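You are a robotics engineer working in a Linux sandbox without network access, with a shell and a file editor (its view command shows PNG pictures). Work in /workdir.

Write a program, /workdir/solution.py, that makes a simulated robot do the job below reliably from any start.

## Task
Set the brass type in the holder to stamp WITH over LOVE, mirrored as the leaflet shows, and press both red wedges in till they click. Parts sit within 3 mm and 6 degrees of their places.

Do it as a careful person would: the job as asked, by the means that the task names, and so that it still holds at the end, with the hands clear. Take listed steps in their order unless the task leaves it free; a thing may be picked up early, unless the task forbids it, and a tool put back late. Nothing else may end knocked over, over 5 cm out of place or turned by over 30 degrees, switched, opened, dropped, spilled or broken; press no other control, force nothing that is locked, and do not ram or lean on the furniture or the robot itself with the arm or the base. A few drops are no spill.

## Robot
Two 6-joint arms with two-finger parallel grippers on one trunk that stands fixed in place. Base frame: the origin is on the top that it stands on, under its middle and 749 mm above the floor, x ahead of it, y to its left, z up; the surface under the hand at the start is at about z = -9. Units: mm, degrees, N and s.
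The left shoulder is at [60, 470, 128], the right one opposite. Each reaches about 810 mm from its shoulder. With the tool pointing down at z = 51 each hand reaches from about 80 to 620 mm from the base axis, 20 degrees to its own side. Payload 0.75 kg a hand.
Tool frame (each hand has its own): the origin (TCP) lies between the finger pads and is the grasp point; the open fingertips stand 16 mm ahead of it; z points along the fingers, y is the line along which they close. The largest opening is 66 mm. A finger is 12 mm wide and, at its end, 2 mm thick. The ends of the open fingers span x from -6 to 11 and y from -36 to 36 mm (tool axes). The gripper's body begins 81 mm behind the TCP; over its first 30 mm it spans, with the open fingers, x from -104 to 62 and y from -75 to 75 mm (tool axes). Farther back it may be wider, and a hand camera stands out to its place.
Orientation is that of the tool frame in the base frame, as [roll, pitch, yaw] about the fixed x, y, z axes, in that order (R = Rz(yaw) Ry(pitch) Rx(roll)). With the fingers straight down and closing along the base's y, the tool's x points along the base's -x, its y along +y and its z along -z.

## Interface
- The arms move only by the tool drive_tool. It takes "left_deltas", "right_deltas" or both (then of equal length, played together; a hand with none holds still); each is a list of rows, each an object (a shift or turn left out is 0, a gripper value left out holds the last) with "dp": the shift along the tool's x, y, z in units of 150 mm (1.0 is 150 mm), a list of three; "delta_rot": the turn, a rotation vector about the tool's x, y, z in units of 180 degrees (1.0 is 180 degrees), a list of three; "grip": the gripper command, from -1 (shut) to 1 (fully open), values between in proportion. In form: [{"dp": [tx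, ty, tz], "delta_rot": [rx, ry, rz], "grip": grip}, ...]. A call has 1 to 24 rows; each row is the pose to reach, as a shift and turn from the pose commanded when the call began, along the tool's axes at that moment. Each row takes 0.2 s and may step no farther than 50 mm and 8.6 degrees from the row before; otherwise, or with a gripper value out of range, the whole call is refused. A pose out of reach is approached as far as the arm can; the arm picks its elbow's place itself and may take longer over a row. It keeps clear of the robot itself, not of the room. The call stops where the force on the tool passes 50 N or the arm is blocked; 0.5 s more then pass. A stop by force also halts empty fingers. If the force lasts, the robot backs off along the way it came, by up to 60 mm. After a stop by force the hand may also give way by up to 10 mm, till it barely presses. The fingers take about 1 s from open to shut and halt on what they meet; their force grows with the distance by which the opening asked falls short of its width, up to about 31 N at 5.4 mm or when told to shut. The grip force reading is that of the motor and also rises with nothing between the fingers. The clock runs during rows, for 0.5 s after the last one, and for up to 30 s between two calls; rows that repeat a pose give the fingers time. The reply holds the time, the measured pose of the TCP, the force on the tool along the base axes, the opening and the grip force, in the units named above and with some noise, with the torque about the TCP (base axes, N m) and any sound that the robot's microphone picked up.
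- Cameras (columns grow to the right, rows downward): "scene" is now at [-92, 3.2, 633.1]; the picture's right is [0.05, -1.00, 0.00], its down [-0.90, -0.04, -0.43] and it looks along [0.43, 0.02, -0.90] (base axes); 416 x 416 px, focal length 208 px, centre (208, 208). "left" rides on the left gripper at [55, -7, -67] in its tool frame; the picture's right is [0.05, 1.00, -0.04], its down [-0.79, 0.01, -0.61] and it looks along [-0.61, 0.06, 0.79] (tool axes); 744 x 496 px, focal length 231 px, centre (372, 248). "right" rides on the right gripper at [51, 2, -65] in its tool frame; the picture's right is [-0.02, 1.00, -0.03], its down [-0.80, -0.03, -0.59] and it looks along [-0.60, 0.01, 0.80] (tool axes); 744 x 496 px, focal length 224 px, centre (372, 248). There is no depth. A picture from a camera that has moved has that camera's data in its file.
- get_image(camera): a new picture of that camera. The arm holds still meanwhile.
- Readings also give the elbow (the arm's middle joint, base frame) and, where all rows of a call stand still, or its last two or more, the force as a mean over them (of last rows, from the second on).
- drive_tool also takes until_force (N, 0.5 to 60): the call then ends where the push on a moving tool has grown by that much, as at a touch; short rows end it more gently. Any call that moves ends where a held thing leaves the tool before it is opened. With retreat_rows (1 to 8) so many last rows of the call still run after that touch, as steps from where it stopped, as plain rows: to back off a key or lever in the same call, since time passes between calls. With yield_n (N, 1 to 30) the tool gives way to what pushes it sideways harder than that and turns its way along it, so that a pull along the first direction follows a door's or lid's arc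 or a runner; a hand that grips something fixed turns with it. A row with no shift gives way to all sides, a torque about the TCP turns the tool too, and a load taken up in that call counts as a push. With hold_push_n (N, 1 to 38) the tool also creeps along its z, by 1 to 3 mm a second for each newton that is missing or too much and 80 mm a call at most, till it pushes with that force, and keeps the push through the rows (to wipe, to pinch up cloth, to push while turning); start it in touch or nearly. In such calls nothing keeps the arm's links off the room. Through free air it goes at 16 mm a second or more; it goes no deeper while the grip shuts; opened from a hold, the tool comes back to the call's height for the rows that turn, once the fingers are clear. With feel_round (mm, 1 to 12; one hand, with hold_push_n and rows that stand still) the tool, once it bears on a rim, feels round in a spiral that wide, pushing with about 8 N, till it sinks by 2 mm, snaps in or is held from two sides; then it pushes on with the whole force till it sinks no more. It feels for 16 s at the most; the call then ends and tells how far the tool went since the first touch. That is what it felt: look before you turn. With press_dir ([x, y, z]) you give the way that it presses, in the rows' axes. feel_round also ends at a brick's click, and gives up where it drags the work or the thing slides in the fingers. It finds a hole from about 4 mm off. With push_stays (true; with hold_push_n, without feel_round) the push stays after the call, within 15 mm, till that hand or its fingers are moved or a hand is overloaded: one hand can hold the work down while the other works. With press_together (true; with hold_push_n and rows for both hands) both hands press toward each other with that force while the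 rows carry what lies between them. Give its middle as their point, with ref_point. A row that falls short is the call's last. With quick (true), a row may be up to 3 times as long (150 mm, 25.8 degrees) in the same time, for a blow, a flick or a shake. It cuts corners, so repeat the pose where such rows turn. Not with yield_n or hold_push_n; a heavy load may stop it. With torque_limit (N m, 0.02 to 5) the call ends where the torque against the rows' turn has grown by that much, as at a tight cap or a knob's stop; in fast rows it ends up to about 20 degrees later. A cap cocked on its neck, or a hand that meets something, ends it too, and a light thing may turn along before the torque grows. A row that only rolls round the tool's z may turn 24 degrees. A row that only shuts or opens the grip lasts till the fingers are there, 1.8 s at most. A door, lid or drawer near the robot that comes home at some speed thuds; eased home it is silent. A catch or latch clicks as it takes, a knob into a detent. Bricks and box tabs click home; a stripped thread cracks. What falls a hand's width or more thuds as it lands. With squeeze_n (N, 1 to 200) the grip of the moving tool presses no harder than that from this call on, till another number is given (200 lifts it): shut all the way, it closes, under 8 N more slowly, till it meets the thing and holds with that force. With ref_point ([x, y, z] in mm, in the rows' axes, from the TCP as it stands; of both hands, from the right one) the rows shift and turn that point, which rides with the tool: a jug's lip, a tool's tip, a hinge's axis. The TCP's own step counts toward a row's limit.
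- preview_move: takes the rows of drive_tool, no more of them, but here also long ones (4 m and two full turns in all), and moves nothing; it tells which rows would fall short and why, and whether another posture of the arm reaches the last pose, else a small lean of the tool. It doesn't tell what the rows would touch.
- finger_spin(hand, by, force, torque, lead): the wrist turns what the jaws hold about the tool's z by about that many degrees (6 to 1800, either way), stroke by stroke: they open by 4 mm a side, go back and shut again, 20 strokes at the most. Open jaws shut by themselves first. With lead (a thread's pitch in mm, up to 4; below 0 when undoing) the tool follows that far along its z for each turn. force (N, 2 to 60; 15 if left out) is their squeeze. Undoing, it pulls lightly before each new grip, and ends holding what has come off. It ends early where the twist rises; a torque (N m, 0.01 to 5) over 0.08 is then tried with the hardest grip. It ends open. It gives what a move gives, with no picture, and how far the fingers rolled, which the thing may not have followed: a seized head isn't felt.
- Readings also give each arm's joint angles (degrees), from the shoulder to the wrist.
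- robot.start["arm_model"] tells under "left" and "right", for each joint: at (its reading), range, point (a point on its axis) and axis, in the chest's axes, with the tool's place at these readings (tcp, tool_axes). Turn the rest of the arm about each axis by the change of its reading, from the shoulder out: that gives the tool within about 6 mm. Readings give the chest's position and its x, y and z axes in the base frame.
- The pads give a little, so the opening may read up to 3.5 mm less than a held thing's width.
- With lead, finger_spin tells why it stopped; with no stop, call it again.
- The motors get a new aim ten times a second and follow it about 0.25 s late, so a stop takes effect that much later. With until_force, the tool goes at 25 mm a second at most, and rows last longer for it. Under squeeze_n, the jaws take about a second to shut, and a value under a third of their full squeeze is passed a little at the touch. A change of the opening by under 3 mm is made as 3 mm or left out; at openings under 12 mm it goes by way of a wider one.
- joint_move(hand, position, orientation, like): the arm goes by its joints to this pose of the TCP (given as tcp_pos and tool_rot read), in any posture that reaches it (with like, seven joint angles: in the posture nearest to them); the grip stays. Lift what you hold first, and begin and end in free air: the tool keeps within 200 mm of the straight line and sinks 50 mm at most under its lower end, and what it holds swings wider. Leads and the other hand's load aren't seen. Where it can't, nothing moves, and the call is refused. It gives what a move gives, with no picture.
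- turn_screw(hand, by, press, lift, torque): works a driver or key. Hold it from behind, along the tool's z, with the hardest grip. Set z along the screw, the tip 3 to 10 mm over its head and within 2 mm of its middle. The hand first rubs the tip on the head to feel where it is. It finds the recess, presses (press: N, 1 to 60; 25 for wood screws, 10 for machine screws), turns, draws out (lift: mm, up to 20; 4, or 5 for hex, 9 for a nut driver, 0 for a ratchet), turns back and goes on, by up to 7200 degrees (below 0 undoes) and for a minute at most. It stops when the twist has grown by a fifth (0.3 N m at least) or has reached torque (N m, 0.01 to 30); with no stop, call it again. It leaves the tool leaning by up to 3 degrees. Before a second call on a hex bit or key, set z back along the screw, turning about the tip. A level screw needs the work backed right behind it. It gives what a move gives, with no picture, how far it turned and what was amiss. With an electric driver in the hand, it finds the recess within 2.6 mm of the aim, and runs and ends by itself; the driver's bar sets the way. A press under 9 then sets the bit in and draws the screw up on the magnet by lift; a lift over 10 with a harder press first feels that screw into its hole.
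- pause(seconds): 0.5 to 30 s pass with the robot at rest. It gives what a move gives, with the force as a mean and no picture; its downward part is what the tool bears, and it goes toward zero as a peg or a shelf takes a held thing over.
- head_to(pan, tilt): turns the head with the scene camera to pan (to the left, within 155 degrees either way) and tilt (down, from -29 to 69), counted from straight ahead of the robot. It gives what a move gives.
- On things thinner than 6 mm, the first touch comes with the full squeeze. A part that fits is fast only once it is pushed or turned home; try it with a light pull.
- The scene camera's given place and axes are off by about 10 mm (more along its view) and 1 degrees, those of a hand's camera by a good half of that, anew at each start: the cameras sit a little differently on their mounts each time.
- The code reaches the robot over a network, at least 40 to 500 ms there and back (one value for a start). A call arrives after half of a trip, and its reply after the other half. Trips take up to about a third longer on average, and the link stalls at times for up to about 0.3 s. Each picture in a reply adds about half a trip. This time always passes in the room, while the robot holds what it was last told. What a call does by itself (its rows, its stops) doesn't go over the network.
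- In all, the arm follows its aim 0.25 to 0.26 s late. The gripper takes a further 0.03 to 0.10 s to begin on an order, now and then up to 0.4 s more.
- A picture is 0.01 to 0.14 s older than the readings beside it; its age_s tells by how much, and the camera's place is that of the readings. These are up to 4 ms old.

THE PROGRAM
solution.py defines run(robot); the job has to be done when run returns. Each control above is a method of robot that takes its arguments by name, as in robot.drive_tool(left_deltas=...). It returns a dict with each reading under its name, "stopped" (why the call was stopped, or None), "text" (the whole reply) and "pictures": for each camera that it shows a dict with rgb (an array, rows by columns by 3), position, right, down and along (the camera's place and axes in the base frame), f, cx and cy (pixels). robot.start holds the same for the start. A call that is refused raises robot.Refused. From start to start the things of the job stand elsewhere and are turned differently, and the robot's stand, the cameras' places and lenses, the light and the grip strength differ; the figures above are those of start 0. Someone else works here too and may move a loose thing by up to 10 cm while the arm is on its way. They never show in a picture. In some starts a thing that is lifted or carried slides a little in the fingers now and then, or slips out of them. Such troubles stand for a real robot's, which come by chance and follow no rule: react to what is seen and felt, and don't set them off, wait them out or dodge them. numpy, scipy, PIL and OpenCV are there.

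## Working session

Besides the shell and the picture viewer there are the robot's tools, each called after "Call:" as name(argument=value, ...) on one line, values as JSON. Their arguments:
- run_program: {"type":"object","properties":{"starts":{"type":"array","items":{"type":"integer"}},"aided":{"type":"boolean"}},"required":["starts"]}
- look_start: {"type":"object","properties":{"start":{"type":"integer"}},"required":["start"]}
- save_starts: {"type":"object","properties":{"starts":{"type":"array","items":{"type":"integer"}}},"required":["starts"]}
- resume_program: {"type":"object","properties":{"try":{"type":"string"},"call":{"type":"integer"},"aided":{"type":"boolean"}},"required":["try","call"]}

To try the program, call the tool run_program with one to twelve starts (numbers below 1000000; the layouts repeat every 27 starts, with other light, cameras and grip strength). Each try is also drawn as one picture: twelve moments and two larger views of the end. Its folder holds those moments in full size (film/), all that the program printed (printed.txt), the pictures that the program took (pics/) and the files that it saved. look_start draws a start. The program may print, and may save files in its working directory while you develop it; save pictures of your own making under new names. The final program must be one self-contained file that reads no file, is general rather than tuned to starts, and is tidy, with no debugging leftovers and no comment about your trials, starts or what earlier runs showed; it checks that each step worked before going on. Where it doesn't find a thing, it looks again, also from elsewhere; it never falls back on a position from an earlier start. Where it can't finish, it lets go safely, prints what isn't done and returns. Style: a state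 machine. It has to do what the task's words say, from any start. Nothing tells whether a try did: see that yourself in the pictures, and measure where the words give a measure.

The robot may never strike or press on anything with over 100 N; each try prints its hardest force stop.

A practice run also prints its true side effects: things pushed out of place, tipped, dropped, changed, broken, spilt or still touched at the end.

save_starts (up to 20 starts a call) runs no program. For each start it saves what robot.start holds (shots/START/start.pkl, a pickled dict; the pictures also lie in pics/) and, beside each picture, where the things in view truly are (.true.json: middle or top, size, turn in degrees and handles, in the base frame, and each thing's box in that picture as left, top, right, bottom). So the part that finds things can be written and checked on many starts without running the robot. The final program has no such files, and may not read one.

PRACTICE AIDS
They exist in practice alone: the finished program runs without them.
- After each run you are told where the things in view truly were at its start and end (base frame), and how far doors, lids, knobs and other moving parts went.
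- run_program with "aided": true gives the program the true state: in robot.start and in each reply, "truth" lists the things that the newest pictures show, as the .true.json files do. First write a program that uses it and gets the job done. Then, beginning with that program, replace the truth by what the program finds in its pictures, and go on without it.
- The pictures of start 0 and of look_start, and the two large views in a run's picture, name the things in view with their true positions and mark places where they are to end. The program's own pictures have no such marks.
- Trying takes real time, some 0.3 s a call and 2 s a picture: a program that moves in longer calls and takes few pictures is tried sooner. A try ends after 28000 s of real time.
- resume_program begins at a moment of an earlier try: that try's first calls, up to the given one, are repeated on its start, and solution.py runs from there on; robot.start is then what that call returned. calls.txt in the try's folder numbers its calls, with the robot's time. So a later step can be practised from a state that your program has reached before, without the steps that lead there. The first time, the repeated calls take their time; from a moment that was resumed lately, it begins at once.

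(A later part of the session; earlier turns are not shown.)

```bash
cd /workdir && sed -n 521,1000p solution.py
```

```text
    x, y = WIDTHS[name] / 2 - 0.5, BODY_DEPTH / 2 - 0.5
    model.add_ring(rectangle(-x, x, -y, y, BODY_HEIGHT), UP, DARK, 1.5)
    for ring in GLYPHS[name]:
        model.add_ring(np.c_[ring * 1.007, np.full(len(ring), TYPE_HEIGHT)], UP, BRIGHT, 1.2, trim=0.3)
    return model


def size_of(name):
    return np.array([WIDTHS[name], BODY_DEPTH, WEDGE_HEIGHT if name == WEDGE else TYPE_HEIGHT])


@dataclass(eq=False)
class Part:
    """A letter or a wedge, with how well the picture that it was found in agrees with it."""
    name: str
    frame: np.ndarray
    scale: float
    score: float = 1.0

    @classmethod
    def resting(cls, name, scale, spot, rotation):
        """The part as it lies, so turned, with its middle over a spot on the ground."""
        size = size_of(name) * scale
        middle = spot + UP * (np.abs(rotation[2]) @ size / 2)
        return cls(name, pose(middle - rotation[:, 2] * size[2] / 2, rotation), scale)

    def at(self, frame):
        return Part(self.name, frame, self.scale, self.score)

    @property
    def size(self):
        return size_of(self.name) * self.scale

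    @property
    def middle(self):
        return apply(self.frame, UP * self.size / 2)

    @property
    def ground(self):
        return self.middle[2] - np.abs(self.frame[2, :3]) @ self.size / 2

    @property
    def tumbled(self):
        return bool(self.frame[2, 2] < 0.8)

    @property
    def model(self):
        return part_model(self.name, self.tumbled)

    def solid(self, margin=0.0):
        return body_of(self.name).at(self.frame, margin, self.scale)


# ------------------------------------------------------------------------- finding parts with a hand's camera

SURE = 0.87
FACE_YAWS = np.arange(0, 360, 12) * DEG
UPRIGHT = np.eye(3)
ON_SIDE = rot_y(90 * DEG)
RESTS = (UPRIGHT, ON_SIDE, ON_SIDE.T, rot_x(90 * DEG), rot_x(-90 * DEG), rot_x(180 * DEG))


def draw_face(name, yaw, pixels, step):
    """A letter's face from above, dark with a bright glyph, on a square of middling brightness."""
    fine = 4
    canvas = np.full((pixels * fine, pixels * fine), 0.65, np.float32)
    x, y = WIDTHS[name] / 2 - 0.5, BODY_DEPTH / 2 - 0.5
    for rings, shade in (([rectangle(-x, x, -y, y, 0)[:, :2]], 0.15), (GLYPHS[name], 1.0)):
        corners = [(ring @ rot_z(yaw)[:2, :2].T / step + pixels / 2) * fine - 0.5 for ring in rings]
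        cv2.fillPoly(canvas, [np.round(ring * 8).astype(np.int32) for ring in corners], shade, shift=3)
    return cv2.resize(canvas, (pixels, pixels), interpolation=cv2.INTER_AREA)


@lru_cache(None)
def face_patterns():
    """Each letter's face under each yaw, and masks of the faces with a narrow border, as columns."""
    patterns, masks = [], []
    for name, yaw in itertools.product(GLYPHS, FACE_YAWS):
        mask = np.all(np.abs(plane_grid(31, 1.3) @ rot_z(yaw)) < size_of(name) / 2 + 1.5, 2).ravel()
        pattern = cv2.GaussianBlur(draw_face(name, yaw, 31, 1.3), (0, 0), 0.8).ravel()
        patterns.append(unit((pattern - pattern[mask].mean()) * mask) / np.sqrt(mask.sum()))
        masks.append(mask / mask.sum())
    return np.array(patterns, np.float32).T, np.array(masks, np.float32).T


def plane_grid(pixels, step):
    """A square of points round the origin, with x along the columns and y along the rows."""
    x, y = np.meshgrid(*[(np.arange(pixels) - (pixels - 1) / 2) * step] * 2)
    return np.dstack([x, y, np.zeros_like(x)])


def likeness(view, part, covers=()):
    """The correlation between a letter's glyph and what the picture shows in its place."""
    flat = plane_grid(60, 0.5)
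    points = apply(inverse(view.pose) @ part.frame, (flat + UP * TYPE_HEIGHT) * part.scale)
    inside = (np.abs(flat[..., 0]) < WIDTHS[part.name] / 2 - 2) & (np.abs(flat[..., 1]) < BODY_DEPTH / 2 - 2)
    inside[inside] = view.shows(points[inside], covers)
    if inside.sum() < 400:
        return 0.0
    drawn = cv2.GaussianBlur(draw_face(part.name, 0, 60, 0.5), (0, 0), 1.6 * points[30, 30, 2] / view.focal)
    shown = sample(view.layers[BRIGHT], view.project(points))
    return np.corrcoef(drawn[inside], shown[inside] + 1e-3 * drawn[inside])[0, 1]


def tinted(view, name):
    """1 for each pixel that has the colour of this part's sides."""
    return view.red_mask if name == WEDGE else view.brass_mask


def redness(view, wedge, covers):
    """Near 1 if the picture is red just inside a wedge's outline, and not just outside it."""
    points, normals, layers, _ = wedge.model.visible(view, inverse(view.pose) @ wedge.frame, wedge.scale, covers)
    if RED not in layers:
        return 0.0
    pixels, inward = view.project(points[layers == RED])[None], 3 * normals[layers == RED]
    inside = np.mean(sample(view.layers[RED], pixels + inward) > 0)
    return min(inside / 0.65, 1) - np.mean(sample(tinted(view, WEDGE), pixels - inward))


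def in_camera(view, deviations, axes=np.eye(3)):
    """The covariance in a camera's axes of a pose with these deviations along the given axes."""
    turn = np.kron(np.eye(2), view.pose[:3, :3].T @ axes)
    return turn @ np.diag(deviations ** 2) @ turn.T


def fit_part(view, part, doubt, covers=(), reaches=(4, 3, 2, 1.5), search=0):
    """The part drawn on to the picture, after a search of so many mm across the line of sight."""
    model, prior = part.model, inverse(view.pose) @ part.frame
    starts = [prior]
    if search:
        across = np.linalg.svd(prior[None, :3, 3])[2][::-1]
        shifts = box(*[np.arange(-search, search + 0.1, 0.8)] * 2, (0,)) @ across
        starts += rough_poses(view, model, [prior], part.scale, shifts, 2, covers, blur=1.2)
    fits = [fit_model(view, model, start, part.scale, doubt, reaches, covers, prior) for start in starts]
    found = [Part(part.name, view.pose @ fit.frame, part.scale, fit.support) for fit in fits]
    for each in found:
        if part.name == WEDGE:
            each.score *= redness(view, each, covers)
        elif not part.tumbled and unit(prior[:3, 3]) @ prior[:3, 2] < -0.45:
            each.score = (each.score + 2 * likeness(view, each, covers)) / 3
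    return max(found, key=lambda each: each.score)


def face_matches(view, centre, scale, radius):
    """Spots on the ground where a letter may stand, and how well each letter matches there under each yaw."""
    step = 1.3 * scale
    ground = plane_grid(int(2 * radius / step), step) + centre
    points = apply(inverse(view.pose), ground + UP * TYPE_HEIGHT * scale)
    plan = cv2.GaussianBlur(np.log(sample(view.layers[BRIGHT], view.project(points)).clip(0) + 40), (0, 0), 0.6)
    inner = np.s_[15:-15, 15:-15]
    busy = cv2.blur((plan - cv2.blur(plan, (7, 7))) ** 2, (11, 11))[inner] > 0.008
    busy[busy] = view.shows(points[inner][busy])
    patterns, masks = face_patterns()
    rows, columns = np.nonzero(busy)
    matches = np.zeros((len(rows), patterns.shape[1]), np.float32)
    for batch in batches(len(rows)):
        windows = sliding_window_view(plan, (31, 31))[rows[batch], columns[batch]].reshape(-1, 31 * 31)
        matches[batch] = windows @ patterns / np.sqrt(windows ** 2 @ masks - (windows @ masks) ** 2 + 0.015)
    return ground[inner][busy], matches.reshape(-1, len(GLYPHS), len(FACE_YAWS))


def face_in_full(view, letter):
    face = box(*[np.linspace(-0.55, 0.55, 5)] * 2, (1,)) * letter.size
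    return view.shows(apply(inverse(view.pose) @ letter.frame, face)).all()


def upright_letters(view, centre, scale, radius):
    """The letters that stand round this point on the ground. One that is partly hidden isn't sure."""
    spots, matches = face_matches(view, centre, scale, radius)
    left, letters = matches.max((1, 2)), []
    while np.any(left > 0.5) and len(letters) < 20:
        away, fits = norm(spots - spots[left.argmax()]), []
        near = matches[away < 9]
        for letter in np.argsort(-near.max((0, 2)))[:4]:
            spot, yaw = np.unravel_index(near[:, letter].argmax(), near[:, letter].shape)
            name = list(GLYPHS)[letter]
            for flip in (0, np.pi)[:1 if name in REVERSIBLE else 2]:
                guess = Part.resting(name, scale, spots[away < 9][spot], rot_z(FACE_YAWS[yaw] + flip))
                fits.append(fit_part(view, guess, in_camera(view, spread(8, (1, 1, 8))), reaches=(2.5, 2, 1.5, 1.5)))
        letters.append(max(fits, key=lambda fit: fit.score))
        left[away < (18 if letters[-1].score >= SURE else 10) * scale] = 0
    letters = [letter for letter in letters if letter.score > 0.7
               and not any(other.score > letter.score and norm(other.middle - letter.middle) < 15 for other in letters)]
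    for letter in letters:
        letter.score *= 1 if face_in_full(view, letter) else SURE
    return letters


def unexplained(view, name, known):
    """The pixels of each patch of a part's colour that doesn't belong to one of the known parts."""
    mask = tinted(view, name).copy()
    for part in known:
        corners = apply(inverse(view.pose), part.middle + 1.4 * (part.solid().corners - part.middle))
        if corners[:, 2].min() > 20:
            cv2.fillConvexPoly(mask, cv2.convexHull(view.project(corners).astype(np.int32)), 0)
    return patches(cv2.morphologyEx(mask, cv2.MORPH_OPEN, np.ones((4, 4), np.uint8)))


def patches(mask, least=40):
    """The pixels of each connected part of a mask."""
    count, labels, stats, _ = cv2.connectedComponentsWithStats(mask.astype(np.uint8))
    areas = stats[:, cv2.CC_STAT_AREA]
    return [np.argwhere(labels == label)[:, ::-1] for label in range(1, count) if areas[label] >= least]


def resting_wedge(view, scale, pixel, ground, covers):
    """The wedge that is seen at this pixel, if it rests flat on the ground."""
    fits = []
    shifts = box(*[np.arange(-6, 6.1, 1.0)] * 2, (0,)) @ view.pose[:3, :3]
    for rest in RESTS:
        height = Part.resting(WEDGE, scale, ground * UP, rest).middle[2]
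        spot = np.r_[view.on_plane(pixel, height)[:2], ground]
        frames = [inverse(view.pose) @ Part.resting(WEDGE, scale, spot, rot_z(yaw * DEG) @ rest).frame
                  for yaw in range(0, 180, 10)]
        for frame in rough_poses(view, part_model(WEDGE), frames, scale, shifts, 2, covers, blur=1.5):
            wedge = fit_part(view, Part(WEDGE, view.pose @ frame, scale), in_camera(view, spread(4, (1, 1, 8))), covers)
            wedge.score -= 0.002 * max(abs(wedge.ground - ground) - 3, 0) ** 2
            fits.append(wedge)
    return max(fits, key=lambda fit: fit.score)


def held_part(view, part, hand, covers):
    """A part between the fingers: as it sat before, unless the picture shows that it has slid
    or, more clearly still, that it has swung."""
    def merit(each):
        swung = norm(difference(each.frame, part.frame)[3:]) / DEG
        return each.score - 0.05 * (each is not steady) - min(0.025 * swung, 0.3)

    doubt = in_camera(view, spread((0.4, 0.3, 0.4), 0.6), hand[:3, :3])
    steady = fit_part(view, part, doubt, covers, (2, 1.5, 1.5))
    fingers = inverse(view.pose) @ hand
    shifts = box(np.arange(-9, 9.1, 0.9), (0,), np.arange(-9, 12.1, 1.2)) @ fingers[:3, :3].T
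    fits = [steady]
    for swings, leeway, count in (((0,), 0.6, 3), (range(-42, 43, 6), 4, 4)):
        frames = [fingers @ pose(rotation=rot_y(swing * DEG)) @ inverse(hand) @ part.frame for swing in swings]
        doubt = in_camera(view, spread((1.5, 0.3, 1.5), (0.6, leeway, 0.6)), hand[:3, :3])
        fits += [fit_part(view, part.at(view.pose @ frame), doubt, covers, (3, 2, 1.5))
                 for frame in rough_poses(view, part.model, frames, part.scale, shifts, count, covers, blur=1.5)]
    return max(fits, key=merit)


def grounded(view, part, ground):
    """The part moved along the line of sight till it rests at this height."""
    sight = unit(part.middle - view.pose[:3, 3])
    return part.at(shifted(part.frame, sight * (ground - part.ground) / sight[2]))


# ------------------------------------------------------------- finding a part in any pose, from several views

BOX_TURNS = Rotation.create_group("O").as_matrix().round()


def stray_spots(view, name, known, height):
    """Where the picture shows a part-sized patch of a part's colour that no known part explains."""
    spots = []
    for patch in unexplained(view, name, known):
        outline = view.on_plane(cv2.convexHull(patch.astype(np.int32))[:, 0], height)
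        if 80 < cv2.contourArea(outline[:, :2].astype(np.float32)) < 3000:
            spots.append(view.on_plane(patch.mean(0), height))
    return spots


def tinted_middle(views, name, spot, solids):
    """The place near a spot, outside the solids, that most views show in a part's colour."""
    points = box(*[np.arange(-36, 37, 3)] * 3) + spot
    votes = np.mean([sample(tinted(view, name), view.project(apply(inverse(view.pose), points))[None])[0]
                     for view in views], 0) ** 4
    for solid in solids:
        votes *= solid.gap_to(points) > 1
    return points[gaussian_filter(votes.reshape(25, 25, 25), 2.5, mode="constant").argmax()]


def edge_pixels(view, name, spot):
    """A row for each pixel on an edge of a part near this spot: its line of sight, the normal of
    the plane through the camera and the edge, and the edge's strength."""
    pixels = np.argwhere(cv2.dilate(tinted(view, name), np.ones((5, 5), np.uint8)))[:, ::-1]
    pixels = pixels[norm(np.cross(unit(view.rays(pixels)), spot - view.pose[:3, 3])) < 25]
    sights, rows = unit(view.rays(pixels)), []
    for layer in (RED if name == WEDGE else BRASS, CREASE):
        slopes = view.slopes(layer, 1.2)[pixels[:, 1], pixels[:, 0]]
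        planes = unit(np.cross(sights, view.rays(pixels + unit(slopes[:, ::-1] * (1, -1)))))
        rows.append(np.c_[sights, planes, norm(slopes) - 0.35][norm(slopes) > 0.35])
    return np.concatenate(rows).astype(np.float32)


def edge_frames(views, name, spot, count):
    """The rotations whose axes run best along the edges of a part near this spot."""
    edges = np.concatenate([edge_pixels(view, name, spot) for view in views]).T
    sights, planes, weights = edges[:3], edges[3:6], edges[6]
    turns = Rotation.from_rotvec(box(*[np.arange(-42, 43, 6)] * 3) * DEG).as_matrix()
    along = np.array([np.exp(-(turn.T @ planes / 0.09) ** 2 / (1.001 - (turn.T @ sights) ** 2)) @ weights
                      for turn in turns.astype(np.float32)])
    scores, found = np.sqrt(along).sum(1), []
    for _ in range(count):
        found.append(turns[scores.argmax()])
        scores[np.einsum("aij,bij->ab", turns, found[-1] @ BOX_TURNS).max(1) > 1 + 2 * np.cos(14 * DEG)] = 0
    return found


def turned(part, middle, rotation):
    """The part with this rotation and the middle of its body there."""
    return part.at(pose(middle - rotation[:, 2] * BODY_HEIGHT * part.scale / 2, rotation))


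def black_on_face(view, part, covers):
    """How many more black spots a letter shows on its face than on its plain sides."""
    grid = box(*[np.linspace(-1, 1, 9)] * 3)
    grid = grid[np.sum(np.abs(grid) == 1, 1) == 1]
    frame = inverse(view.pose) @ part.frame
    points = apply(frame, (grid + UP) * (WIDTHS[part.name], BODY_DEPTH, BODY_HEIGHT) * part.scale / 2)
    seen = view.shows(points, covers) & (np.sum(np.trunc(grid) @ frame[:3, :3].T * unit(points), 1) < -0.25)
    _, green, blue = sample(view.rgb, view.project(points)[None])[0].T
    return np.where(grid[:, 2] == 1, 1, -1) @ (seen & (green < 60) & (green < 1.45 * blue + 3))


def fit_in_views(views, covers, part):
    """The part drawn on to several pictures. Its score falls where they disagree, and rises
    where they show its black face on the right side."""
    for _ in range(3):
        fits = [fit_part(view, part, in_camera(view, spread(0.7, 2)), hiding, (4, 2.5, 2))
                for view, hiding in zip(views, covers)]
        steps = np.array([difference(fit.frame, part.frame) for fit in fits])
        scores = np.array([fit.score for fit in fits])
        step = np.average(steps, 0, scores.clip(0.05) ** 4)
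        part = part.at(nudged(part.frame, step))
    part.score = np.mean(scores * np.exp(-np.sum(((steps - step) / spread(8, 15)) ** 2, 1)))
    if part.name != WEDGE:
        part.score += 0.2 * np.tanh(sum(map(black_on_face, views, fits, covers)) / 25)
    return part


def clear_of(others, part, shifts):
    """For each of these shifts, whether the part's core lies outside the other parts."""
    core = (part.middle + np.r_[part.solid().corners, [part.middle]]) / 2 + shifts[:, None]
    return np.all([other.solid().gap_to(core).min(1) > 0 for other in others], 0)


def examine(views, others, fixed, guess):
    """The part that lies somehow near a guessed place, among other parts and fixed solids."""
    solids = [other.solid(0.7) for other in others] + fixed
    covers = [[solid.at(inverse(view.pose)) for solid in solids] for view in views]
    spot, shifts = tinted_middle(views, guess.name, guess.middle, solids), box(*[np.arange(-12, 13, 2)] * 3)
    placed = []
    for frame in edge_frames(views, guess.name, spot, 5):
        for order in itertools.permutations(range(3)):
            part = turned(guess, spot, frame[:, order] * np.linalg.det(frame[:, order]))
            scores = sum(edge_scores(view, block_model(part.name), inverse(view.pose) @ part.frame, part.scale,
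                                     shifts @ view.pose[:3, :3], hiding, 2.0) for view, hiding in zip(views, covers))
            scores = np.where(clear_of(others, part, shifts), scores, -np.inf)
            placed.append((scores.max(), spot + shifts[scores.argmax()], part.frame[:3, :3]))
    fits = [fit_in_views(views, covers, turned(guess, middle, rotation * flip))
            for _, middle, rotation in sorted(placed, key=lambda each: -each[0])[:10]
            for flip in ((1, 1, 1), (1, -1, -1), (-1, 1, -1), (-1, -1, 1))[:2 if guess.name in REVERSIBLE else 4]]
    fits = [fit for fit in fits if fit.score > 0.55 and clear_of(others, fit, np.zeros((1, 3)))]
    return max(fits, key=lambda fit: fit.score, default=None)


# ------------------------------------------------------------------------- the table, seen by the head camera

MAP_CELL = 5.0
MAP_CORNER = np.array([-100.0, -900.0])
MAP_POINTS = np.dstack(np.mgrid[0:240, 0:360]) * MAP_CELL + MAP_CORNER


def disc(diameter):
    return cv2.getStructuringElement(cv2.MORPH_ELLIPSE, (int(diameter / MAP_CELL) | 1,) * 2)


def reshaped(mask, *steps):
    """A mask on the map after these (operation, diameter) steps."""
    for operation, diameter in steps:
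        mask = cv2.morphologyEx(mask.astype(np.uint8), operation, disc(diameter))
    return mask > 0


def hull_mask(points):
    cells = np.round((points - MAP_CORNER) / MAP_CELL)[:, ::-1].astype(np.int32)
    return cv2.fillConvexPoly(np.zeros(MAP_POINTS.shape[:2], np.uint8), cv2.convexHull(cells), 1) > 0


def map_patches(mask, least):
    return [cells[:, ::-1] * MAP_CELL + MAP_CORNER for cells in patches(mask, least / MAP_CELL ** 2)]


def look_up(grid, corner, cell, points):
    cells = np.clip(np.round((points - corner) / cell).astype(int), 0, np.array(grid.shape) - 1)
    return grid[tuple(np.moveaxis(cells, -1, 0))]


class Overview:
    """Where the table's sides, the holder, the trays, red spots, bare table and tall things are, to some 20 mm."""

    def __init__(self, view):
        x, y = MAP_POINTS[..., 0], np.abs(MAP_POINTS[..., 1])
        grey, brown, lighter = self.mixture(view, (x > 50) & (x < 200) & (y < 300), (x > 50) & (x < 520) & (y < 400))
        table = (np.abs(grey) < 0.55 - 0.5 * lighter.clip(0)) & (np.abs(brown) < 0.4) & (lighter > -0.7)
        self.bare = reshaped(table, (cv2.MORPH_OPEN, 20))
        broad = reshaped(table & (x < 700) & (y < 720), (cv2.MORPH_OPEN, 50))
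        top = hull_mask(np.concatenate(map_patches(broad, 8000)))
        self.sides = np.array([np.median(np.max(side * MAP_POINTS[..., 1] * top, 1)[50:110]) for side in (1, -1)])
        wood = reshaped(top & (brown > 0.5), (cv2.MORPH_CLOSE, 15), (cv2.MORPH_OPEN, 70))
        self.trays = [cv2.boxPoints(cv2.minAreaRect(patch.astype(np.float32))) for patch in map_patches(wood, 25000)]
        red = top & (grey > 0.6) & (brown > 0.9 - 0.2 * grey.clip(0, 3.5)) & (grey + brown > 1.9)
        low = reshaped(wood, (cv2.MORPH_CLOSE, 40)) | reshaped(red, (cv2.MORPH_DILATE, 15))
        other = reshaped(~table & ~low, (cv2.MORPH_CLOSE, 10), (cv2.MORPH_OPEN, 25), (cv2.MORPH_CLOSE, 20))
        metal = reshaped(~table & ~wood & (grey > 0.2) & (lighter > -0.7), (cv2.MORPH_OPEN, 10), (cv2.MORPH_CLOSE, 45))
        self.holder = self.find_holder(metal, other, top & (x > 120) & (x < 550) & (y < 300))
        other &= ~hull_mask(box((-72, 80), (-110, 110), (0,))[:, :2] + self.holder)
        amid_clutter = cv2.blur(other.astype(np.float32), (17, 17)) > 0.45
        self.red_spots = [patch.mean(0) for patch in map_patches(red & ~amid_clutter, 40)]
        robot = (norm(MAP_POINTS) < 70) | (x < 180) & (y > 345)
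        self.columns = self.find_columns(view.pose[:3, 3], other, top & ~robot)

    @staticmethod
    def mixture(view, mostly_table, work):
        """Each map cell's tint as shares of grey and of the trays' brown in the table's colour,
        and its brightness against the table's."""
        ground = np.dstack([MAP_POINTS, np.zeros(MAP_POINTS.shape[:2])])
        plan = sample(view.rgb, view.project(apply(inverse(view.pose), ground)))
        logs = np.log(cv2.GaussianBlur(plan, (0, 0), 0.8).clip(0) + 8)
        colour = logs - logs[..., 1:2] * (1, 0, 1)
        colour -= np.median(colour[mostly_table], 0)
        tints = colour[work & (colour[..., 1] > -0.35)][:, ::2]
        kinds = np.array([(0, 0), (0.2, 0.17), (0.39, -0.13)])
        for _ in range(3):
            nearest = np.argmin(norm(tints[:, None] - kinds), 1)
            kinds = np.array([np.median(np.r_[tints[nearest == kind], kinds[kind:kind + 1]], 0) for kind in range(3)])
        shares = (colour[..., ::2] - kinds[0]) @ np.linalg.inv(kinds[1:] - kinds[0])
        return shares[..., 0], shares[..., 1], colour[..., 1]

    @staticmethod
    def find_holder(metal, other, allowed):
        """The holder is a patch of metal of its size with little else round it."""
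        inner, outer = cv2.blur(metal.astype(np.float32), (33, 21)), cv2.blur(other.astype(np.float32), (55, 41))
        return MAP_POINTS.reshape(-1, 2)[np.argmax((inner - outer) * allowed)]

    @staticmethod
    def find_columns(eye, other, allowed):
        """Seen from above, a tall thing is a streak that runs from its foot away from the camera."""
        columns = []
        ranges = np.arange(100, 1300, MAP_CELL)
        inland = reshaped(allowed, (cv2.MORPH_ERODE, 50))
        for angle in np.arange(-85, 85, 0.7) * DEG:
            line = eye[:2] + ranges[:, None] * (np.cos(angle), np.sin(angle))
            covered = np.r_[False, look_up(other, MAP_CORNER, MAP_CELL, line[:-1]), False]
            for first, last in np.flatnonzero(np.diff(covered)).reshape(-1, 2):
                height = eye[2] * (1 - (ranges[first] + 25) / ranges[last])
                if height > 50 and look_up(inland, MAP_CORNER, MAP_CELL, line[first]):
                    columns += [(*spot, min(height + 15, 300)) for spot in line[first:first + 8]]
        return np.array(columns).reshape(-1, 3)


# --------------------------------------------------------------------------------------------- driving an arm

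ROW_TIME, ROWS_A_CALL, WIDE_OPEN = 0.2, 24, 66.0
DOWN = np.diag([-1.0, 1.0, -1.0])

# How far each joint rests from its order: always, per N m of load, by friction, and by friction per N m.
TRAIL = np.ravel([(0, 0.06, 0.08, 0, 0, 0.02), (0, 0.155, 0.105, 0.25, 0.1, 0),
                  (0.13, 0.36, 0.4, 0.1, 0.19, 0.11), (0, 0.05, 0, 0, 0, 0)]) * DEG
TRAIL_DOUBT = np.ravel([(0.03, 0.08, 0.1, 0.05, 0.05, 0.05), (0, 0.03, 0.03, 0.2, 0.2, 0),
                        (0.05, 0.15, 0.15, 0.06, 0.1, 0.06), (0, 0.02, 0.02, 0, 0, 0)]) * DEG
JOINT_GIVE = np.array([0.15, 0.15, 0.13, 0.3, 0.3, 0.3]) * DEG


class Setback(Exception):
    """A step did not work, and has to be begun again from what the cameras now show."""


def pointing_down(position, yaw=0.0, lean=0.0):
    """A hand's pose. With a lean above 0 its camera looks down more steeply."""
    return pose(position, rot_z(yaw) @ DOWN @ rot_y(lean))


def timed(path, speed):
    """The pose for each row of a move along a path that starts and ends gently."""
    steps = np.array([difference(after, before) for before, after in zip(path, path[1:])])
    lengths = np.hypot(norm(steps[:, :3]) / (speed * ROW_TIME), norm(steps[:, 3:]) / (6.5 * DEG))
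    rows = np.r_[0, np.cumsum(lengths + 1e-6)]
    count = int(rows[-1] + 4)
```

```bash
cd /workdir && sed -n 1001,1480p solution.py
```

```text
    pace = np.minimum(np.minimum(np.arange(count) + 0.7, np.arange(count)[::-1] * 0.8 + 0.4), 2.5)
    places = np.interp(np.cumsum(pace) / pace.sum() * rows[-1], rows, np.arange(len(path)))
    legs = np.minimum(places.astype(int), len(steps) - 1)
    return np.array([nudged(path[leg], (place - leg) * steps[leg]) for leg, place in zip(legs, places)])


class Arm:
    """One arm. Its hand's frame lies between the fingertips, with the tool's axes.

    errors holds what the readings miss: six joint offsets, the shift and tilt of the shoulder,
    and a nudge of the hand. trail tells how the joints sag and stick; it is learnt on the way
    and allowed for in every order.
    """

    def __init__(self, robot, side):
        self.robot, self.side = robot, side
        self.errors = np.zeros(17)
        self.trail, self.trail_doubt = TRAIL, np.diag(TRAIL_DOUBT ** 2)
        self.mount = None
        self.read_mounts = []
        self.grip = WIDE_OPEN
        self.clicked = False
        self.other = self.last_path = None
        self.read(robot.start)
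        self.order, self.in_step = self.joints, False

    def read(self, reply):
        rotation = Rotation.from_euler("xyz", reply[f"{self.side}_tool_rot"], degrees=True).as_matrix()
        self.tool = pose(reply[f"{self.side}_tcp_pos"], rotation)
        self.joints = joints_for(self.side, self.tool)
        self.opening = reply[f"{self.side}_opening"]
        text = reply.get("text", "")
        self.clicked |= bool(re.search(r"heard:.*(snap|click)", text))
        self.stopped = reply.get("stopped") or ("out of reach" if "out of reach" in text else None)
        self.reply = reply

    @property
    def stand(self):
        shoulder = SHOULDERS[self.side]
        return pose(shoulder + self.errors[6:9], spin((*self.errors[9:11], 0))) @ pose(-shoulder)

    @property
    def fingertips(self):
        return nudged(FINGERTIPS, self.errors[11:])

    @property
    def hand(self):
        return self.stand @ linkage(self.side, self.joints + self.errors[:6])[0] @ self.fingertips

    def joints_at(self, hands):
        return joints_for(self.side, inverse(self.stand) @ hands @ inverse(self.fingertips)) - self.errors[:6]

    def joints_of(self, given):
        """The joints' readings, which a camera's given pose tells more finely than a reply."""
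        first = self.read_mounts[0]
        mean_mount = nudged(first, np.mean([difference(each, first) for each in self.read_mounts], 0))
        return joints_for(self.side, given @ mean_mount)

    def look(self):
        view = View(self.robot.get_image(camera=self.side)["pictures"][self.side])
        if len(self.read_mounts) < 12:
            self.read_mounts.append(inverse(view.given) @ self.tool)
        self.joints = self.joints_of(view.given)
        if self.mount is None:
            self.find_fingers(view)
        view.pose = self.hand @ self.mount
        view.covers = finger_solids(inverse(self.mount), self.opening + 2, 0.7)
        return view

    def find_fingers(self, view):
        """Measures where the camera truly sits from where it sees the fingers."""
        model, given = finger_model(self.opening), self.read_mounts[-1] @ FINGERTIPS
        shifts = box(*[np.arange(-15, 15.1, 1.5)] * 2, np.arange(-21, 21.1, 3))
        fit = max((fit_model(view, model, start, 1, np.diag(spread(6, 0.4) ** 2), prior=given)
                   for start in rough_poses(view, model, [given], 1, shifts, 4)), key=lambda each: each.support)
        if fit.support < 0.6:
            raise Setback(f"the {self.side} camera doesn't show its fingers clearly")
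        self.mount = inverse(fit.frame)

    def trail_terms(self, joints, ways):
        loads = joint_loads(self.side, joints)
        return np.hstack([np.diag(term) for term in (np.ones(6), loads, -ways, -ways * np.abs(loads))])

    def learn_trail(self, ways):
        slopes = jacobian(self.side, self.joints)
        terms = slopes @ self.trail_terms(self.joints, ways)
        noise = np.diag(spread(0.45, 0.15) ** 2) + slopes * (np.where(ways, 0.03, 3) * DEG) ** 2 @ slopes.T
        surprise = slopes @ (self.joints - self.order) - terms @ self.trail
        weight = np.linalg.inv(terms @ self.trail_doubt @ terms.T + noise)
        self.in_step &= surprise @ weight @ surprise < 40
        if self.in_step:
            gain = self.trail_doubt @ terms.T @ weight
            self.trail = self.trail + gain @ surprise
            self.trail_doubt = self.trail_doubt - gain @ terms @ self.trail_doubt

    def orders_for(self, targets):
        """Joint orders that lead through these joint angles in spite of friction, and the way
        in which each joint moves last."""
        ways = np.zeros_like(targets)
        reached = self.joints
        for way, target in zip(ways, targets):
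            way[:] = np.sign(target - reached) * (np.abs(target - reached) > 0.025 * DEG)
            reached = np.where(way, target, reached)
        for row in range(len(ways) - 2, -1, -1):
            ways[row] = np.where(ways[row], ways[row], ways[row + 1])
        for row in range(1, len(ways)):
            ways[row] = np.where(ways[row], ways[row], ways[row - 1])
        return [np.where(way, target - self.trail_terms(target, way) @ self.trail, self.order)
                for target, way in zip([self.joints, *targets], [ways[0], *ways])], ways[-1]

    def send(self, orders, **options):
        """Plays joint orders, a row each, and tells whether they all ran."""
        tools = [linkage(self.side, self.order)[0]]
        for order in orders:
            last = tools[-1]
            step = difference(linkage(self.side, order)[0], last)
            count = 1 + int(max(norm(step[:3]) / 49, norm(step[3:]) / (8.4 * DEG)))
            tools += [nudged(last, step * (part + 1) / count) for part in range(count)]
        for chunk in np.array_split(np.arange(1, len(tools)), -((1 - len(tools)) // ROWS_A_CALL)):
            steps = inverse(tools[chunk[0] - 1]) @ np.array(tools)[chunk]
            rows = [{"dp": (step[:3, 3] / 150).tolist(), "delta_rot": (spin_of(step[:3, :3]) / np.pi).tolist(),
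                     "grip": 2 * self.grip / WIDE_OPEN - 1} for step in steps]
            self.read(self.robot.drive_tool(**{f"{self.side}_deltas": rows}, **options))
            if self.stopped:
                for arm in (self, self.other):
                    arm.read(self.reply)
                    arm.order, arm.in_step = arm.joints, False
                return False
        self.order = orders[-1]
        return True

    def follow(self, path, speed=150.0, grip=None, touching=False):
        """Leads the hand along a path. Moves that touch nothing teach the joints' trail."""
        self.grip = self.grip if grip is None else float(grip)
        self.last_path = timed([self.hand, *path], speed)
        targets = self.joints_at(self.last_path)
        orders, ways = self.orders_for(targets)
        if not self.send(orders + orders[-1:]):
            raise Setback(f"the {self.side} arm was stopped: {self.stopped}")
        if not touching:
            self.learn_trail(ways)

    def go(self, goal, speed=60.0, grip=None, touching=False):
        self.follow([goal], speed, grip, touching)

    def back_off(self):
        """Goes a little way back along the path on which the arm was stopped."""
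        reached = np.argmin([norm(difference(each, self.hand) / spread(3, 1)) for each in self.last_path])
        self.follow(self.last_path[reached::-1][:5], 60, touching=True)

        self.grip = float(opening)
        self.send([self.order] * 4)

    def press_down(self):
        """Presses ever harder on what the fingertips touch, till it clicks; then eases off."""
        touch, spot = self.order, self.hand[:3, 3]
        per_newton = -JOINT_GIVE * jacobian(self.side, self.joints)[2] / 1000
        for force in range(5, 85, 5):
            order = touch + force * per_newton
            if not self.send([(self.order + order) / 2] + [order] * 3):
                return
            drift = self.hand[:3, 3] - spot
            if self.clicked or norm(self.reply[f"{self.side}_force"]) > 43 or norm(drift[:2]) > 4.5 or drift[2] < -12:
                break
        self.send(list(np.linspace(self.order, touch, 6)[1:]))

    def fall_in_step(self):
        """After a stop it is only roughly known what pose the arm holds as its order; this gives it one."""
        if not self.in_step:
            self.order = self.joints - self.trail_terms(self.joints, np.zeros(6)) @ self.trail
            tool = linkage(self.side, self.order)[0]
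            orientation = Rotation.from_matrix(tool[:3, :3]).as_euler("xyz", degrees=True).tolist()
            with suppress(self.robot.Refused):
                self.read(self.robot.joint_move(hand=self.side, position=tool[:3, 3].tolist(), orientation=orientation,
                                                like=self.reply[f"{self.side}_joint angles"]))
                self.in_step = not self.stopped


# ------------------------------------------------------------ calibrating both arms on the bolted-down holder

ARM_DOUBT = np.r_[np.array([1.5, 1.5, 1.5, 3, 2, 3]) * DEG, spread(3, 0.4)[:5], spread((0.4, 0.4, 0.8), 0.3)]


class Calibration:
    """Estimates the holder's place and size and the arms' errors from all views of the holder."""

    def __init__(self, arms, spot):
        self.arms = arms
        self.prior = np.r_[spot, 5.0, -90 * DEG, 1.0, np.zeros(2 * len(ARM_DOUBT))]
        self.stiffness = np.diag(np.r_[30, 30, 6, 20 * DEG, 0.06, ARM_DOUBT, ARM_DOUBT] ** -2.0)
        self.state, self.covariance = self.prior.copy(), np.linalg.inv(self.stiffness)
        self.sightings = []

    @property
    def holder(self):
        return pose(self.state[:3], rot_z(self.state[3]))

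    @property
    def scale(self):
        return self.state[4]

    @property
    def table(self):
        return self.state[2] - HOLDER_FLOOR * self.scale

    def columns(self, arm):
        return 5 + len(ARM_DOUBT) * self.arms.index(arm) + np.arange(len(ARM_DOUBT))

    def mismatch(self, arm, joints, seen):
        """How far off the holder is where a view puts it, and how that changes with the state.
        seen is its pose in the camera's frame, were its scale 1."""
        tool, points, axes = linkage(arm.side, joints + arm.errors[:6])
        stand = arm.stand
        hand = stand @ tool @ arm.fingertips
        camera = hand @ arm.mount
        holder = camera @ pose(seen[:3, 3] * self.scale, seen[:3, :3])

        def turns(about, through):
            return np.c_[np.cross(about, holder[:3, 3] - through), about]

        slopes = np.zeros((6, len(self.state)))
        slopes[(0, 1, 2, 5), (0, 1, 2, 3)] = -1
        slopes[:3, 4] = camera[:3, :3] @ seen[:3, 3]
        slopes[:, self.columns(arm)] = np.r_[
            turns(axes @ stand[:3, :3].T, apply(stand, points)), np.eye(3, 6), turns(np.eye(2, 3), SHOULDERS[arm.side]),
            hand[:3, :3].T @ np.eye(3, 6), turns(hand[:3, :3].T, hand[:3, 3])].T
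        return difference(holder, self.holder), slopes

    def doubt(self, arm, view):
        """The covariance of the holder's pose in this view's frame."""
        seen = inverse(view.pose) @ self.holder
        slopes = self.mismatch(arm, arm.joints, pose(seen[:3, 3] / self.scale, seen[:3, :3]))[1]
        slopes = np.kron(np.eye(2), view.pose[:3, :3].T) @ slopes
        return 2 * slopes @ self.covariance @ slopes.T + np.diag(spread(0.5, 0.15) ** 2)

    def add(self, arm, view, fit):
        turn = np.kron(np.eye(2), view.pose[:3, :3])
        noise = 4 * turn @ np.linalg.inv(fit.information + 1e-6 * np.eye(6)) @ turn.T + np.diag(spread(0.15, 0.06) ** 2)
        unscaled = pose(fit.frame[:3, 3] / self.scale, fit.frame[:3, :3])
        self.sightings.append((arm, view.given, unscaled, np.linalg.inv(noise)))
        joints = [each.joints_of(given) for each, given, _, _ in self.sightings]
        for tolerance in (1e6, 300, 30, 15):
            matrix, pull = self.stiffness.copy(), self.stiffness @ (self.prior - self.state)
            for (each, _, seen, weight), angles in zip(self.sightings, joints):
                off, slopes = self.mismatch(each, angles, seen)
                weighted = slopes.T @ weight / (1 + off @ weight @ off / tolerance)
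                matrix += weighted @ slopes
                pull -= weighted @ off
            self.covariance = np.linalg.inv(matrix)
            self.state = self.state + self.covariance @ pull
            for each in self.arms:
                each.errors = self.state[self.columns(each)]
        view.pose = arm.hand @ arm.mount

    def sight_holder(self, arm, view, covers=()):
        """Finds the holder in a view and learns from it. Gives its pose as seen from there, or None."""
        def best_fit(frames, reaches):
            return max((fit_model(view, model, frame, self.scale, 4 * doubt, reaches, covers, expected)
                        for frame in frames), key=lambda each: each.support)

        model, doubt = holder_model(), self.doubt(arm, view)
        expected = inverse(view.pose) @ self.holder
        axes = expected[:3, :3]
        reach = np.minimum(2.2 * np.sqrt(np.diag(axes.T @ doubt[:3, :3] @ axes)), (55, 55, 30))
        guess = expected
        if reach.max() > 4:
            swing = np.ceil(min(2.2 * np.sqrt(np.trace(doubt[3:, 3:])) / DEG, 24) / 3 - 0.5) * 3
            frames = [expected @ pose(rotation=rot_z(yaw * DEG)) for yaw in np.arange(-swing, swing + 1, 3)]
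            steps = (2.5, 2.5, 7)
            shifts = box(*[np.arange(-count, count + 1) for count in reach // steps]) * steps
            starts = rough_poses(view, model, frames, self.scale, shifts @ axes.T, 6, covers, blur=2.5)
            guess = best_fit(starts, (10, 8, 6, 4, 3, 2)).frame
        starts = [guess @ pose((along, 0, 0)) for along in ((0, -3, 3) if reach[0] > 2 else (0,))]
        fit = best_fit(starts, (3, 2, 2, 1.5))
        if fit.support < 0.6 or fit.count < 60:
            return None
        self.add(arm, view, fit)
        seen = self.sightings[-1][2]
        return pose(apply(view.pose, seen[:3, 3] * self.scale), self.holder[:3, :3])


# ----------------------------------------------------------------------------------------- room for the hands

RELIEF_CORNER, RELIEF_SHAPE = np.array([-50.0, -620.0]), (750, 1240)
SPACE_CELL = 10.0
OUT_OF_THE_QUESTION = 40.0
ROBOT_HALF_WIDTH = 575.0

# By its readings, the robot keeps this point ahead of its wrist so far from a drum round the foot of its arm.
GUARDED_POINT, GUARD_GAP, GUARD_DRUM = np.array([-6.6, 0.0, 152.7]), 58.0, 100.0


@lru_cache(None)
def hand_points(opening):
    """Points on the fingers' ends, on the hand's underside, and all over the hand."""
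    def fingers(heights, count):
        return np.concatenate([box(np.linspace(-5 - min(0.36 * up, 25), 5 + min(0.25 * up, 20), count),
                                   np.outer((1, -1), opening / 2 + np.array([min(0.1 * up, 5), 2 + 0.42 * up])).ravel(),
                                   (-up,)) for up in heights])

    underside = np.r_[fingers((40, 60, 80), 3), box((44, 62), (-12, 12), (-75, -105)),
                      box((-32, 32), np.linspace(-75, 75, 8), (-97,)),
                      box((-60, -85, -110), (-28, -9, 9, 28), (-106,)), box((-113,), (-28, -9, 9, 28), (-130, -165))]
    whole = np.r_[fingers((0, 20), 2), underside, box((-32, 32), (-75, 0, 75), (-130,)),
                  box((-30, 30), (-30, 30), (-165, -205, -245))]
    return fingers((0, 4, 8, 13, 19, 27), 4), underside, whole


class Room:
    """What stands in the arms' way: a relief of the low things, the distance to tall ones, and
    the walls that may stand at the table's sides."""

    def __init__(self, overview, shift):
        self.overview, self.shift = overview, shift
        self.trays = [tray + shift for tray in overview.trays]
        self.sides = overview.sides + shift[1] * np.array([1, -1])
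        ground = MAP_POINTS[::2, ::2]
        heights = np.where(norm(ground) < 40, 500.0, 0.0)
        for shoulder in SHOULDERS.values():
            heights[norm(ground - shoulder[:2]) < 45] = 150
        cells = np.round((overview.columns[:, :2] + shift - MAP_CORNER) / SPACE_CELL).astype(int)
        np.maximum.at(heights, tuple(np.clip(cells, 0, np.array(heights.shape) - 1).T), overview.columns[:, 2])
        self.space = distance_transform_edt(heights[..., None] <= np.arange(0, 520, SPACE_CELL)) * SPACE_CELL
        self.lay_out(-5.0, [])

    def lay_out(self, table, solids):
        """Builds the relief anew from the table's height and the solids that are on it."""
        def raise_to(relief, outline, height):
            cells = cv2.convexHull(np.round(outline[:, :2] - RELIEF_CORNER)[:, ::-1].astype(np.int32))
            cv2.fillConvexPoly(relief, cells, float(height))

        fine, rims = np.full((2, *RELIEF_SHAPE), table, np.float32)
        plates = [box((-45, 165), (side * 365, side * ROBOT_HALF_WIDTH), (22,)) for side in (1, -1)]
        plates.append(box((-55, 55), (-55, 55), (15,)))
        for corners in sorted(plates + [solid.corners for solid in solids], key=lambda corners: corners[:, 2].max()):
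            raise_to(fine, corners, corners[:, 2].max())
        for tray in self.trays:
            raise_to(rims, tray, table + TRAY_RIM)
        self.table = table
        self.coarse = cv2.dilate(np.maximum(fine, rims), np.ones((23, 23), np.uint8))
        self.fine = cv2.dilate(np.where(fine > table + 1, fine, fine - 4), np.ones((3, 3), np.uint8))

    def ground_at(self, spot):
        depths = [cv2.pointPolygonTest(tray.astype(np.float32), (spot[0], spot[1]), True) for tray in self.trays]
        return self.table + TRAY_FLOOR * np.clip(0.5 + max(depths, default=-np.inf) / 40, 0, 1)

    def height_at(self, spot):
        return look_up(self.coarse, RELIEF_CORNER, 1, spot[:2])

    def clearance(self, points):
        return look_up(self.space, np.r_[MAP_CORNER, 0], SPACE_CELL, points)

    def to_walls(self, points):
        """The walls may run aslant, so they count as nearer ahead of and behind the table's middle."""
        walls = np.maximum(self.sides - 20 - 0.2 * np.abs(points[..., :1] - 300), ROBOT_HALF_WIDTH)
        return np.min(walls - points[..., 1:2] * (1, -1), -1)

    def cost(self, arm, hands, opening):
        """How awkward each of these poses is for an arm: 0 where it has reach and room to spare."""
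        hands = np.asarray(hands)
        joints = arm.joints_at(hands)
        spare = np.minimum(joints - JOINT_LIMITS[:, 0], JOINT_LIMITS[:, 1] - joints) / DEG
        spare[:, 2] = np.minimum(spare[:, 2], (joints[:, 2] - ELBOW_CRANK) / DEG - 14)
        spare[:, 4] = np.minimum(spare[:, 4], joints[:, 4] / DEG - 12)
        cost = np.sum((18 - spare).clip(0) ** 2 / 100 + OUT_OF_THE_QUESTION * (spare < 3), 1) + 0.02 * joints[:, 5] ** 2
        near = cost < OUT_OF_THE_QUESTION
        if not near.any():
            return cost
        hands, joints = hands[near], joints[near]
        fingers, underside, whole = (points @ hands[:, :3, :3].transpose(0, 2, 1) + hands[:, None, :3, 3]
                                     for points in hand_points(round(opening)))
        for relief, points, margin in ((self.fine, fingers, 0.5), (self.coarse, underside, 8.0)):
            sunk = (look_up(relief, RELIEF_CORNER, 1, points[..., :2]) + margin - points[..., 2]).max(1).clip(0)
            cost[near] += sunk * (0.5 + 0.15 * sunk)
        elbows, elbow_backs = (SHOULDERS[arm.side] + UPPER_ARM * np.c_[
            np.sin(upper) * np.cos(joints[:, 0]), np.sin(upper) * np.sin(joints[:, 0]), np.cos(upper)]
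            for upper in (joints[:, 1] + ELBOW_CRANK, joints[:, 1] - 6 * DEG))
        wrists = hands[:, :3, 3] - hands[:, :3, 2] * (HAND_LENGTH + FINGERTIPS[2, 3])
        forearms = wrists[:, None] + np.linspace(0, 1, 9)[:, None] * (elbows - wrists)[:, None]
        clearance = np.minimum(self.clearance(whole).min(1), self.clearance(forearms).min(1) - 30)
        to_wall = np.minimum(self.to_walls(whole).min(1), self.to_walls(elbow_backs))
        forearm = Rotation.from_euler("ZY", np.c_[joints[:, 0], joints[:, 1] + joints[:, 2]])
        guarded = elbows + forearm.apply(FOREARM * UP + Rotation.from_euler("ZYZ", joints[:, 3:]).apply(GUARDED_POINT))
        beyond = np.c_[norm(guarded[:, :2] - SHOULDERS[arm.side][:2]), guarded[:, 2]] - GUARD_DRUM
        to_guard = norm(beyond.clip(0)) - GUARD_GAP
        for gap, wanted, give in ((clearance, 50, 20), (to_wall, 40, 13), (to_guard, 30, 14)):
            cost[near] += ((wanted - gap).clip(0) / give) ** 4 + OUT_OF_THE_QUESTION * (gap <= 0)
        return cost

    def free_spots(self):
        """Places on the bare table where a part can be put down."""
        bare = reshaped(self.overview.bare, (cv2.MORPH_CLOSE, 45), (cv2.MORPH_ERODE, 85))[::2, ::2]
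        spots = np.insert(MAP_POINTS[::2, ::2][bare] + self.shift, 2, self.table, 1)
        around = spots[:, None, :2] + box((-25, 0, 25), (-25, 0, 25), (0,))[:, :2]
        flat = look_up(self.coarse, RELIEF_CORNER, 1, around).max(1) < self.table + 1
        return spots[flat & (self.clearance(spots + 100 * UP) > 85) & (spots[:, 0] > 80)]


# --------------------------------------------------------------------------------------------------- planning

GREATEST_LEAN = 52 * DEG
GRIP_PLAY, HOVER, TRAVEL_HEIGHT = 9.0, 34.0, 65.0
COST_OF_A_PICK = 2.5
CLEAR_SIGHT = rot_y(-20 * DEG)[:, 2]

# The corners of the hand's way to and from a grasp: so far up, and so far back along the fingers.
GRASP_STAGES = ((0, 0), (0, HOVER), (28, HOVER), (53, 0))


class NoWay(Setback):
    """No hand can get to where it is needed."""


@lru_cache(None)
def grasp_turns():
    """The hand's rotations in a part's frame that close the fingers on two opposite faces."""
    return np.array([faces @ rot_z(flip) @ DOWN @ rot_y(angle * DEG)
                     for faces in (UPRIGHT, rot_z(90 * DEG), rot_x(90 * DEG))
                     for flip in (0, np.pi) for angle in range(0, 360, 5)])


def grasps_of(part):
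    """The hand's poses in a part's frame. The corners of the fingertips stay above its middle,
    clear of the holder, and reach a little past it from the sides. A part that lies oddly may
    leave no room for that, so it may also be gripped less deeply, across the line."""
    turns = grasp_turns()
    grasps = np.tile(np.eye(4), (len(turns), 1, 1))
    grasps[:, :3, :3] = turns
    grasps[:, :2, 3] = turns[:, :2, 2] * (2.2 - 4.5 * np.abs(turns[:, :2, 0]))
    grasps[:, 2, 3] = BODY_HEIGHT * part.scale / 2 - 1.5 * turns[:, 2, 2] + 4.5 * np.abs(turns[:, 2, 0])
    return grasps if part.score >= SURE else np.r_[grasps, grasps[closes_across(grasps)] @ pose(-5 * UP)]


def closes_across(grasps):
    return np.abs(grasps[:, 1, 1]) > 0.9


def span_of(part, grasp):
    return np.abs(grasp[..., :3, 1]) @ part.size


def grasp_costs(room, arms, part, grasps, along=None):
    """How awkward it is for each arm to get to the part, where it is, and away with each grasp.
    In the holder, along is the way to the letters that are already set."""
    hands = part.frame @ grasps
    lean = np.arccos(np.clip(-hands[:, 2, 2], -1, 1))
    across, camera_low = closes_across(grasps), (-hands[:, 2, 0]).clip(0)
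    if along is None:
        prices = 0.7 * (lean / GREATEST_LEAN) ** 2 + 0.3 * camera_low + 1.5 * ~across
    else:
        over_neighbour = (-hands[:, :3, 2] @ along - (part.size[0] - 12) / 30).clip(0)
        prices = np.where(across, 3 * (lean / GREATEST_LEAN) ** 2 + 3 * camera_low + 20 * over_neighbour, np.inf)
    prices[len(grasp_turns()):] += 0.4
    possible = (lean < GREATEST_LEAN) & (np.abs(hands[:, 2, 1]) < 0.6) & np.isfinite(prices)
    costs = np.full((len(arms), len(grasps)), np.inf)
    spans = span_of(part, grasps).round()
    for span in np.unique(spans[possible]):
        chosen = possible & (spans == span)
        stages = np.concatenate([pose(up * UP) @ hands[chosen] @ pose(-back * UP) for up, back in GRASP_STAGES])
        costs[:, chosen] = [room.cost(arm, stages, span + GRIP_PLAY).reshape(-1, chosen.sum()).max(0) for arm in arms]
    return np.where(costs + prices < OUT_OF_THE_QUESTION, costs + prices, np.inf)


@dataclass
class Transfer:
    """One pick and place: by which arm, with which grasp, and where to."""
    arm: Arm
    grasp: np.ndarray
    target: np.ndarray
    final: bool
    cost: float


def stopovers(room, part, goal, rests):
    """Poses on the bare table in which the part may be put down to be gripped anew."""
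    spots = room.free_spots()
    way = norm(spots - part.middle) + norm(spots - goal[:3, 3])
    merit = np.minimum(room.clearance(spots + 100 * UP), 170) - 0.2 * way
    frames = []
```

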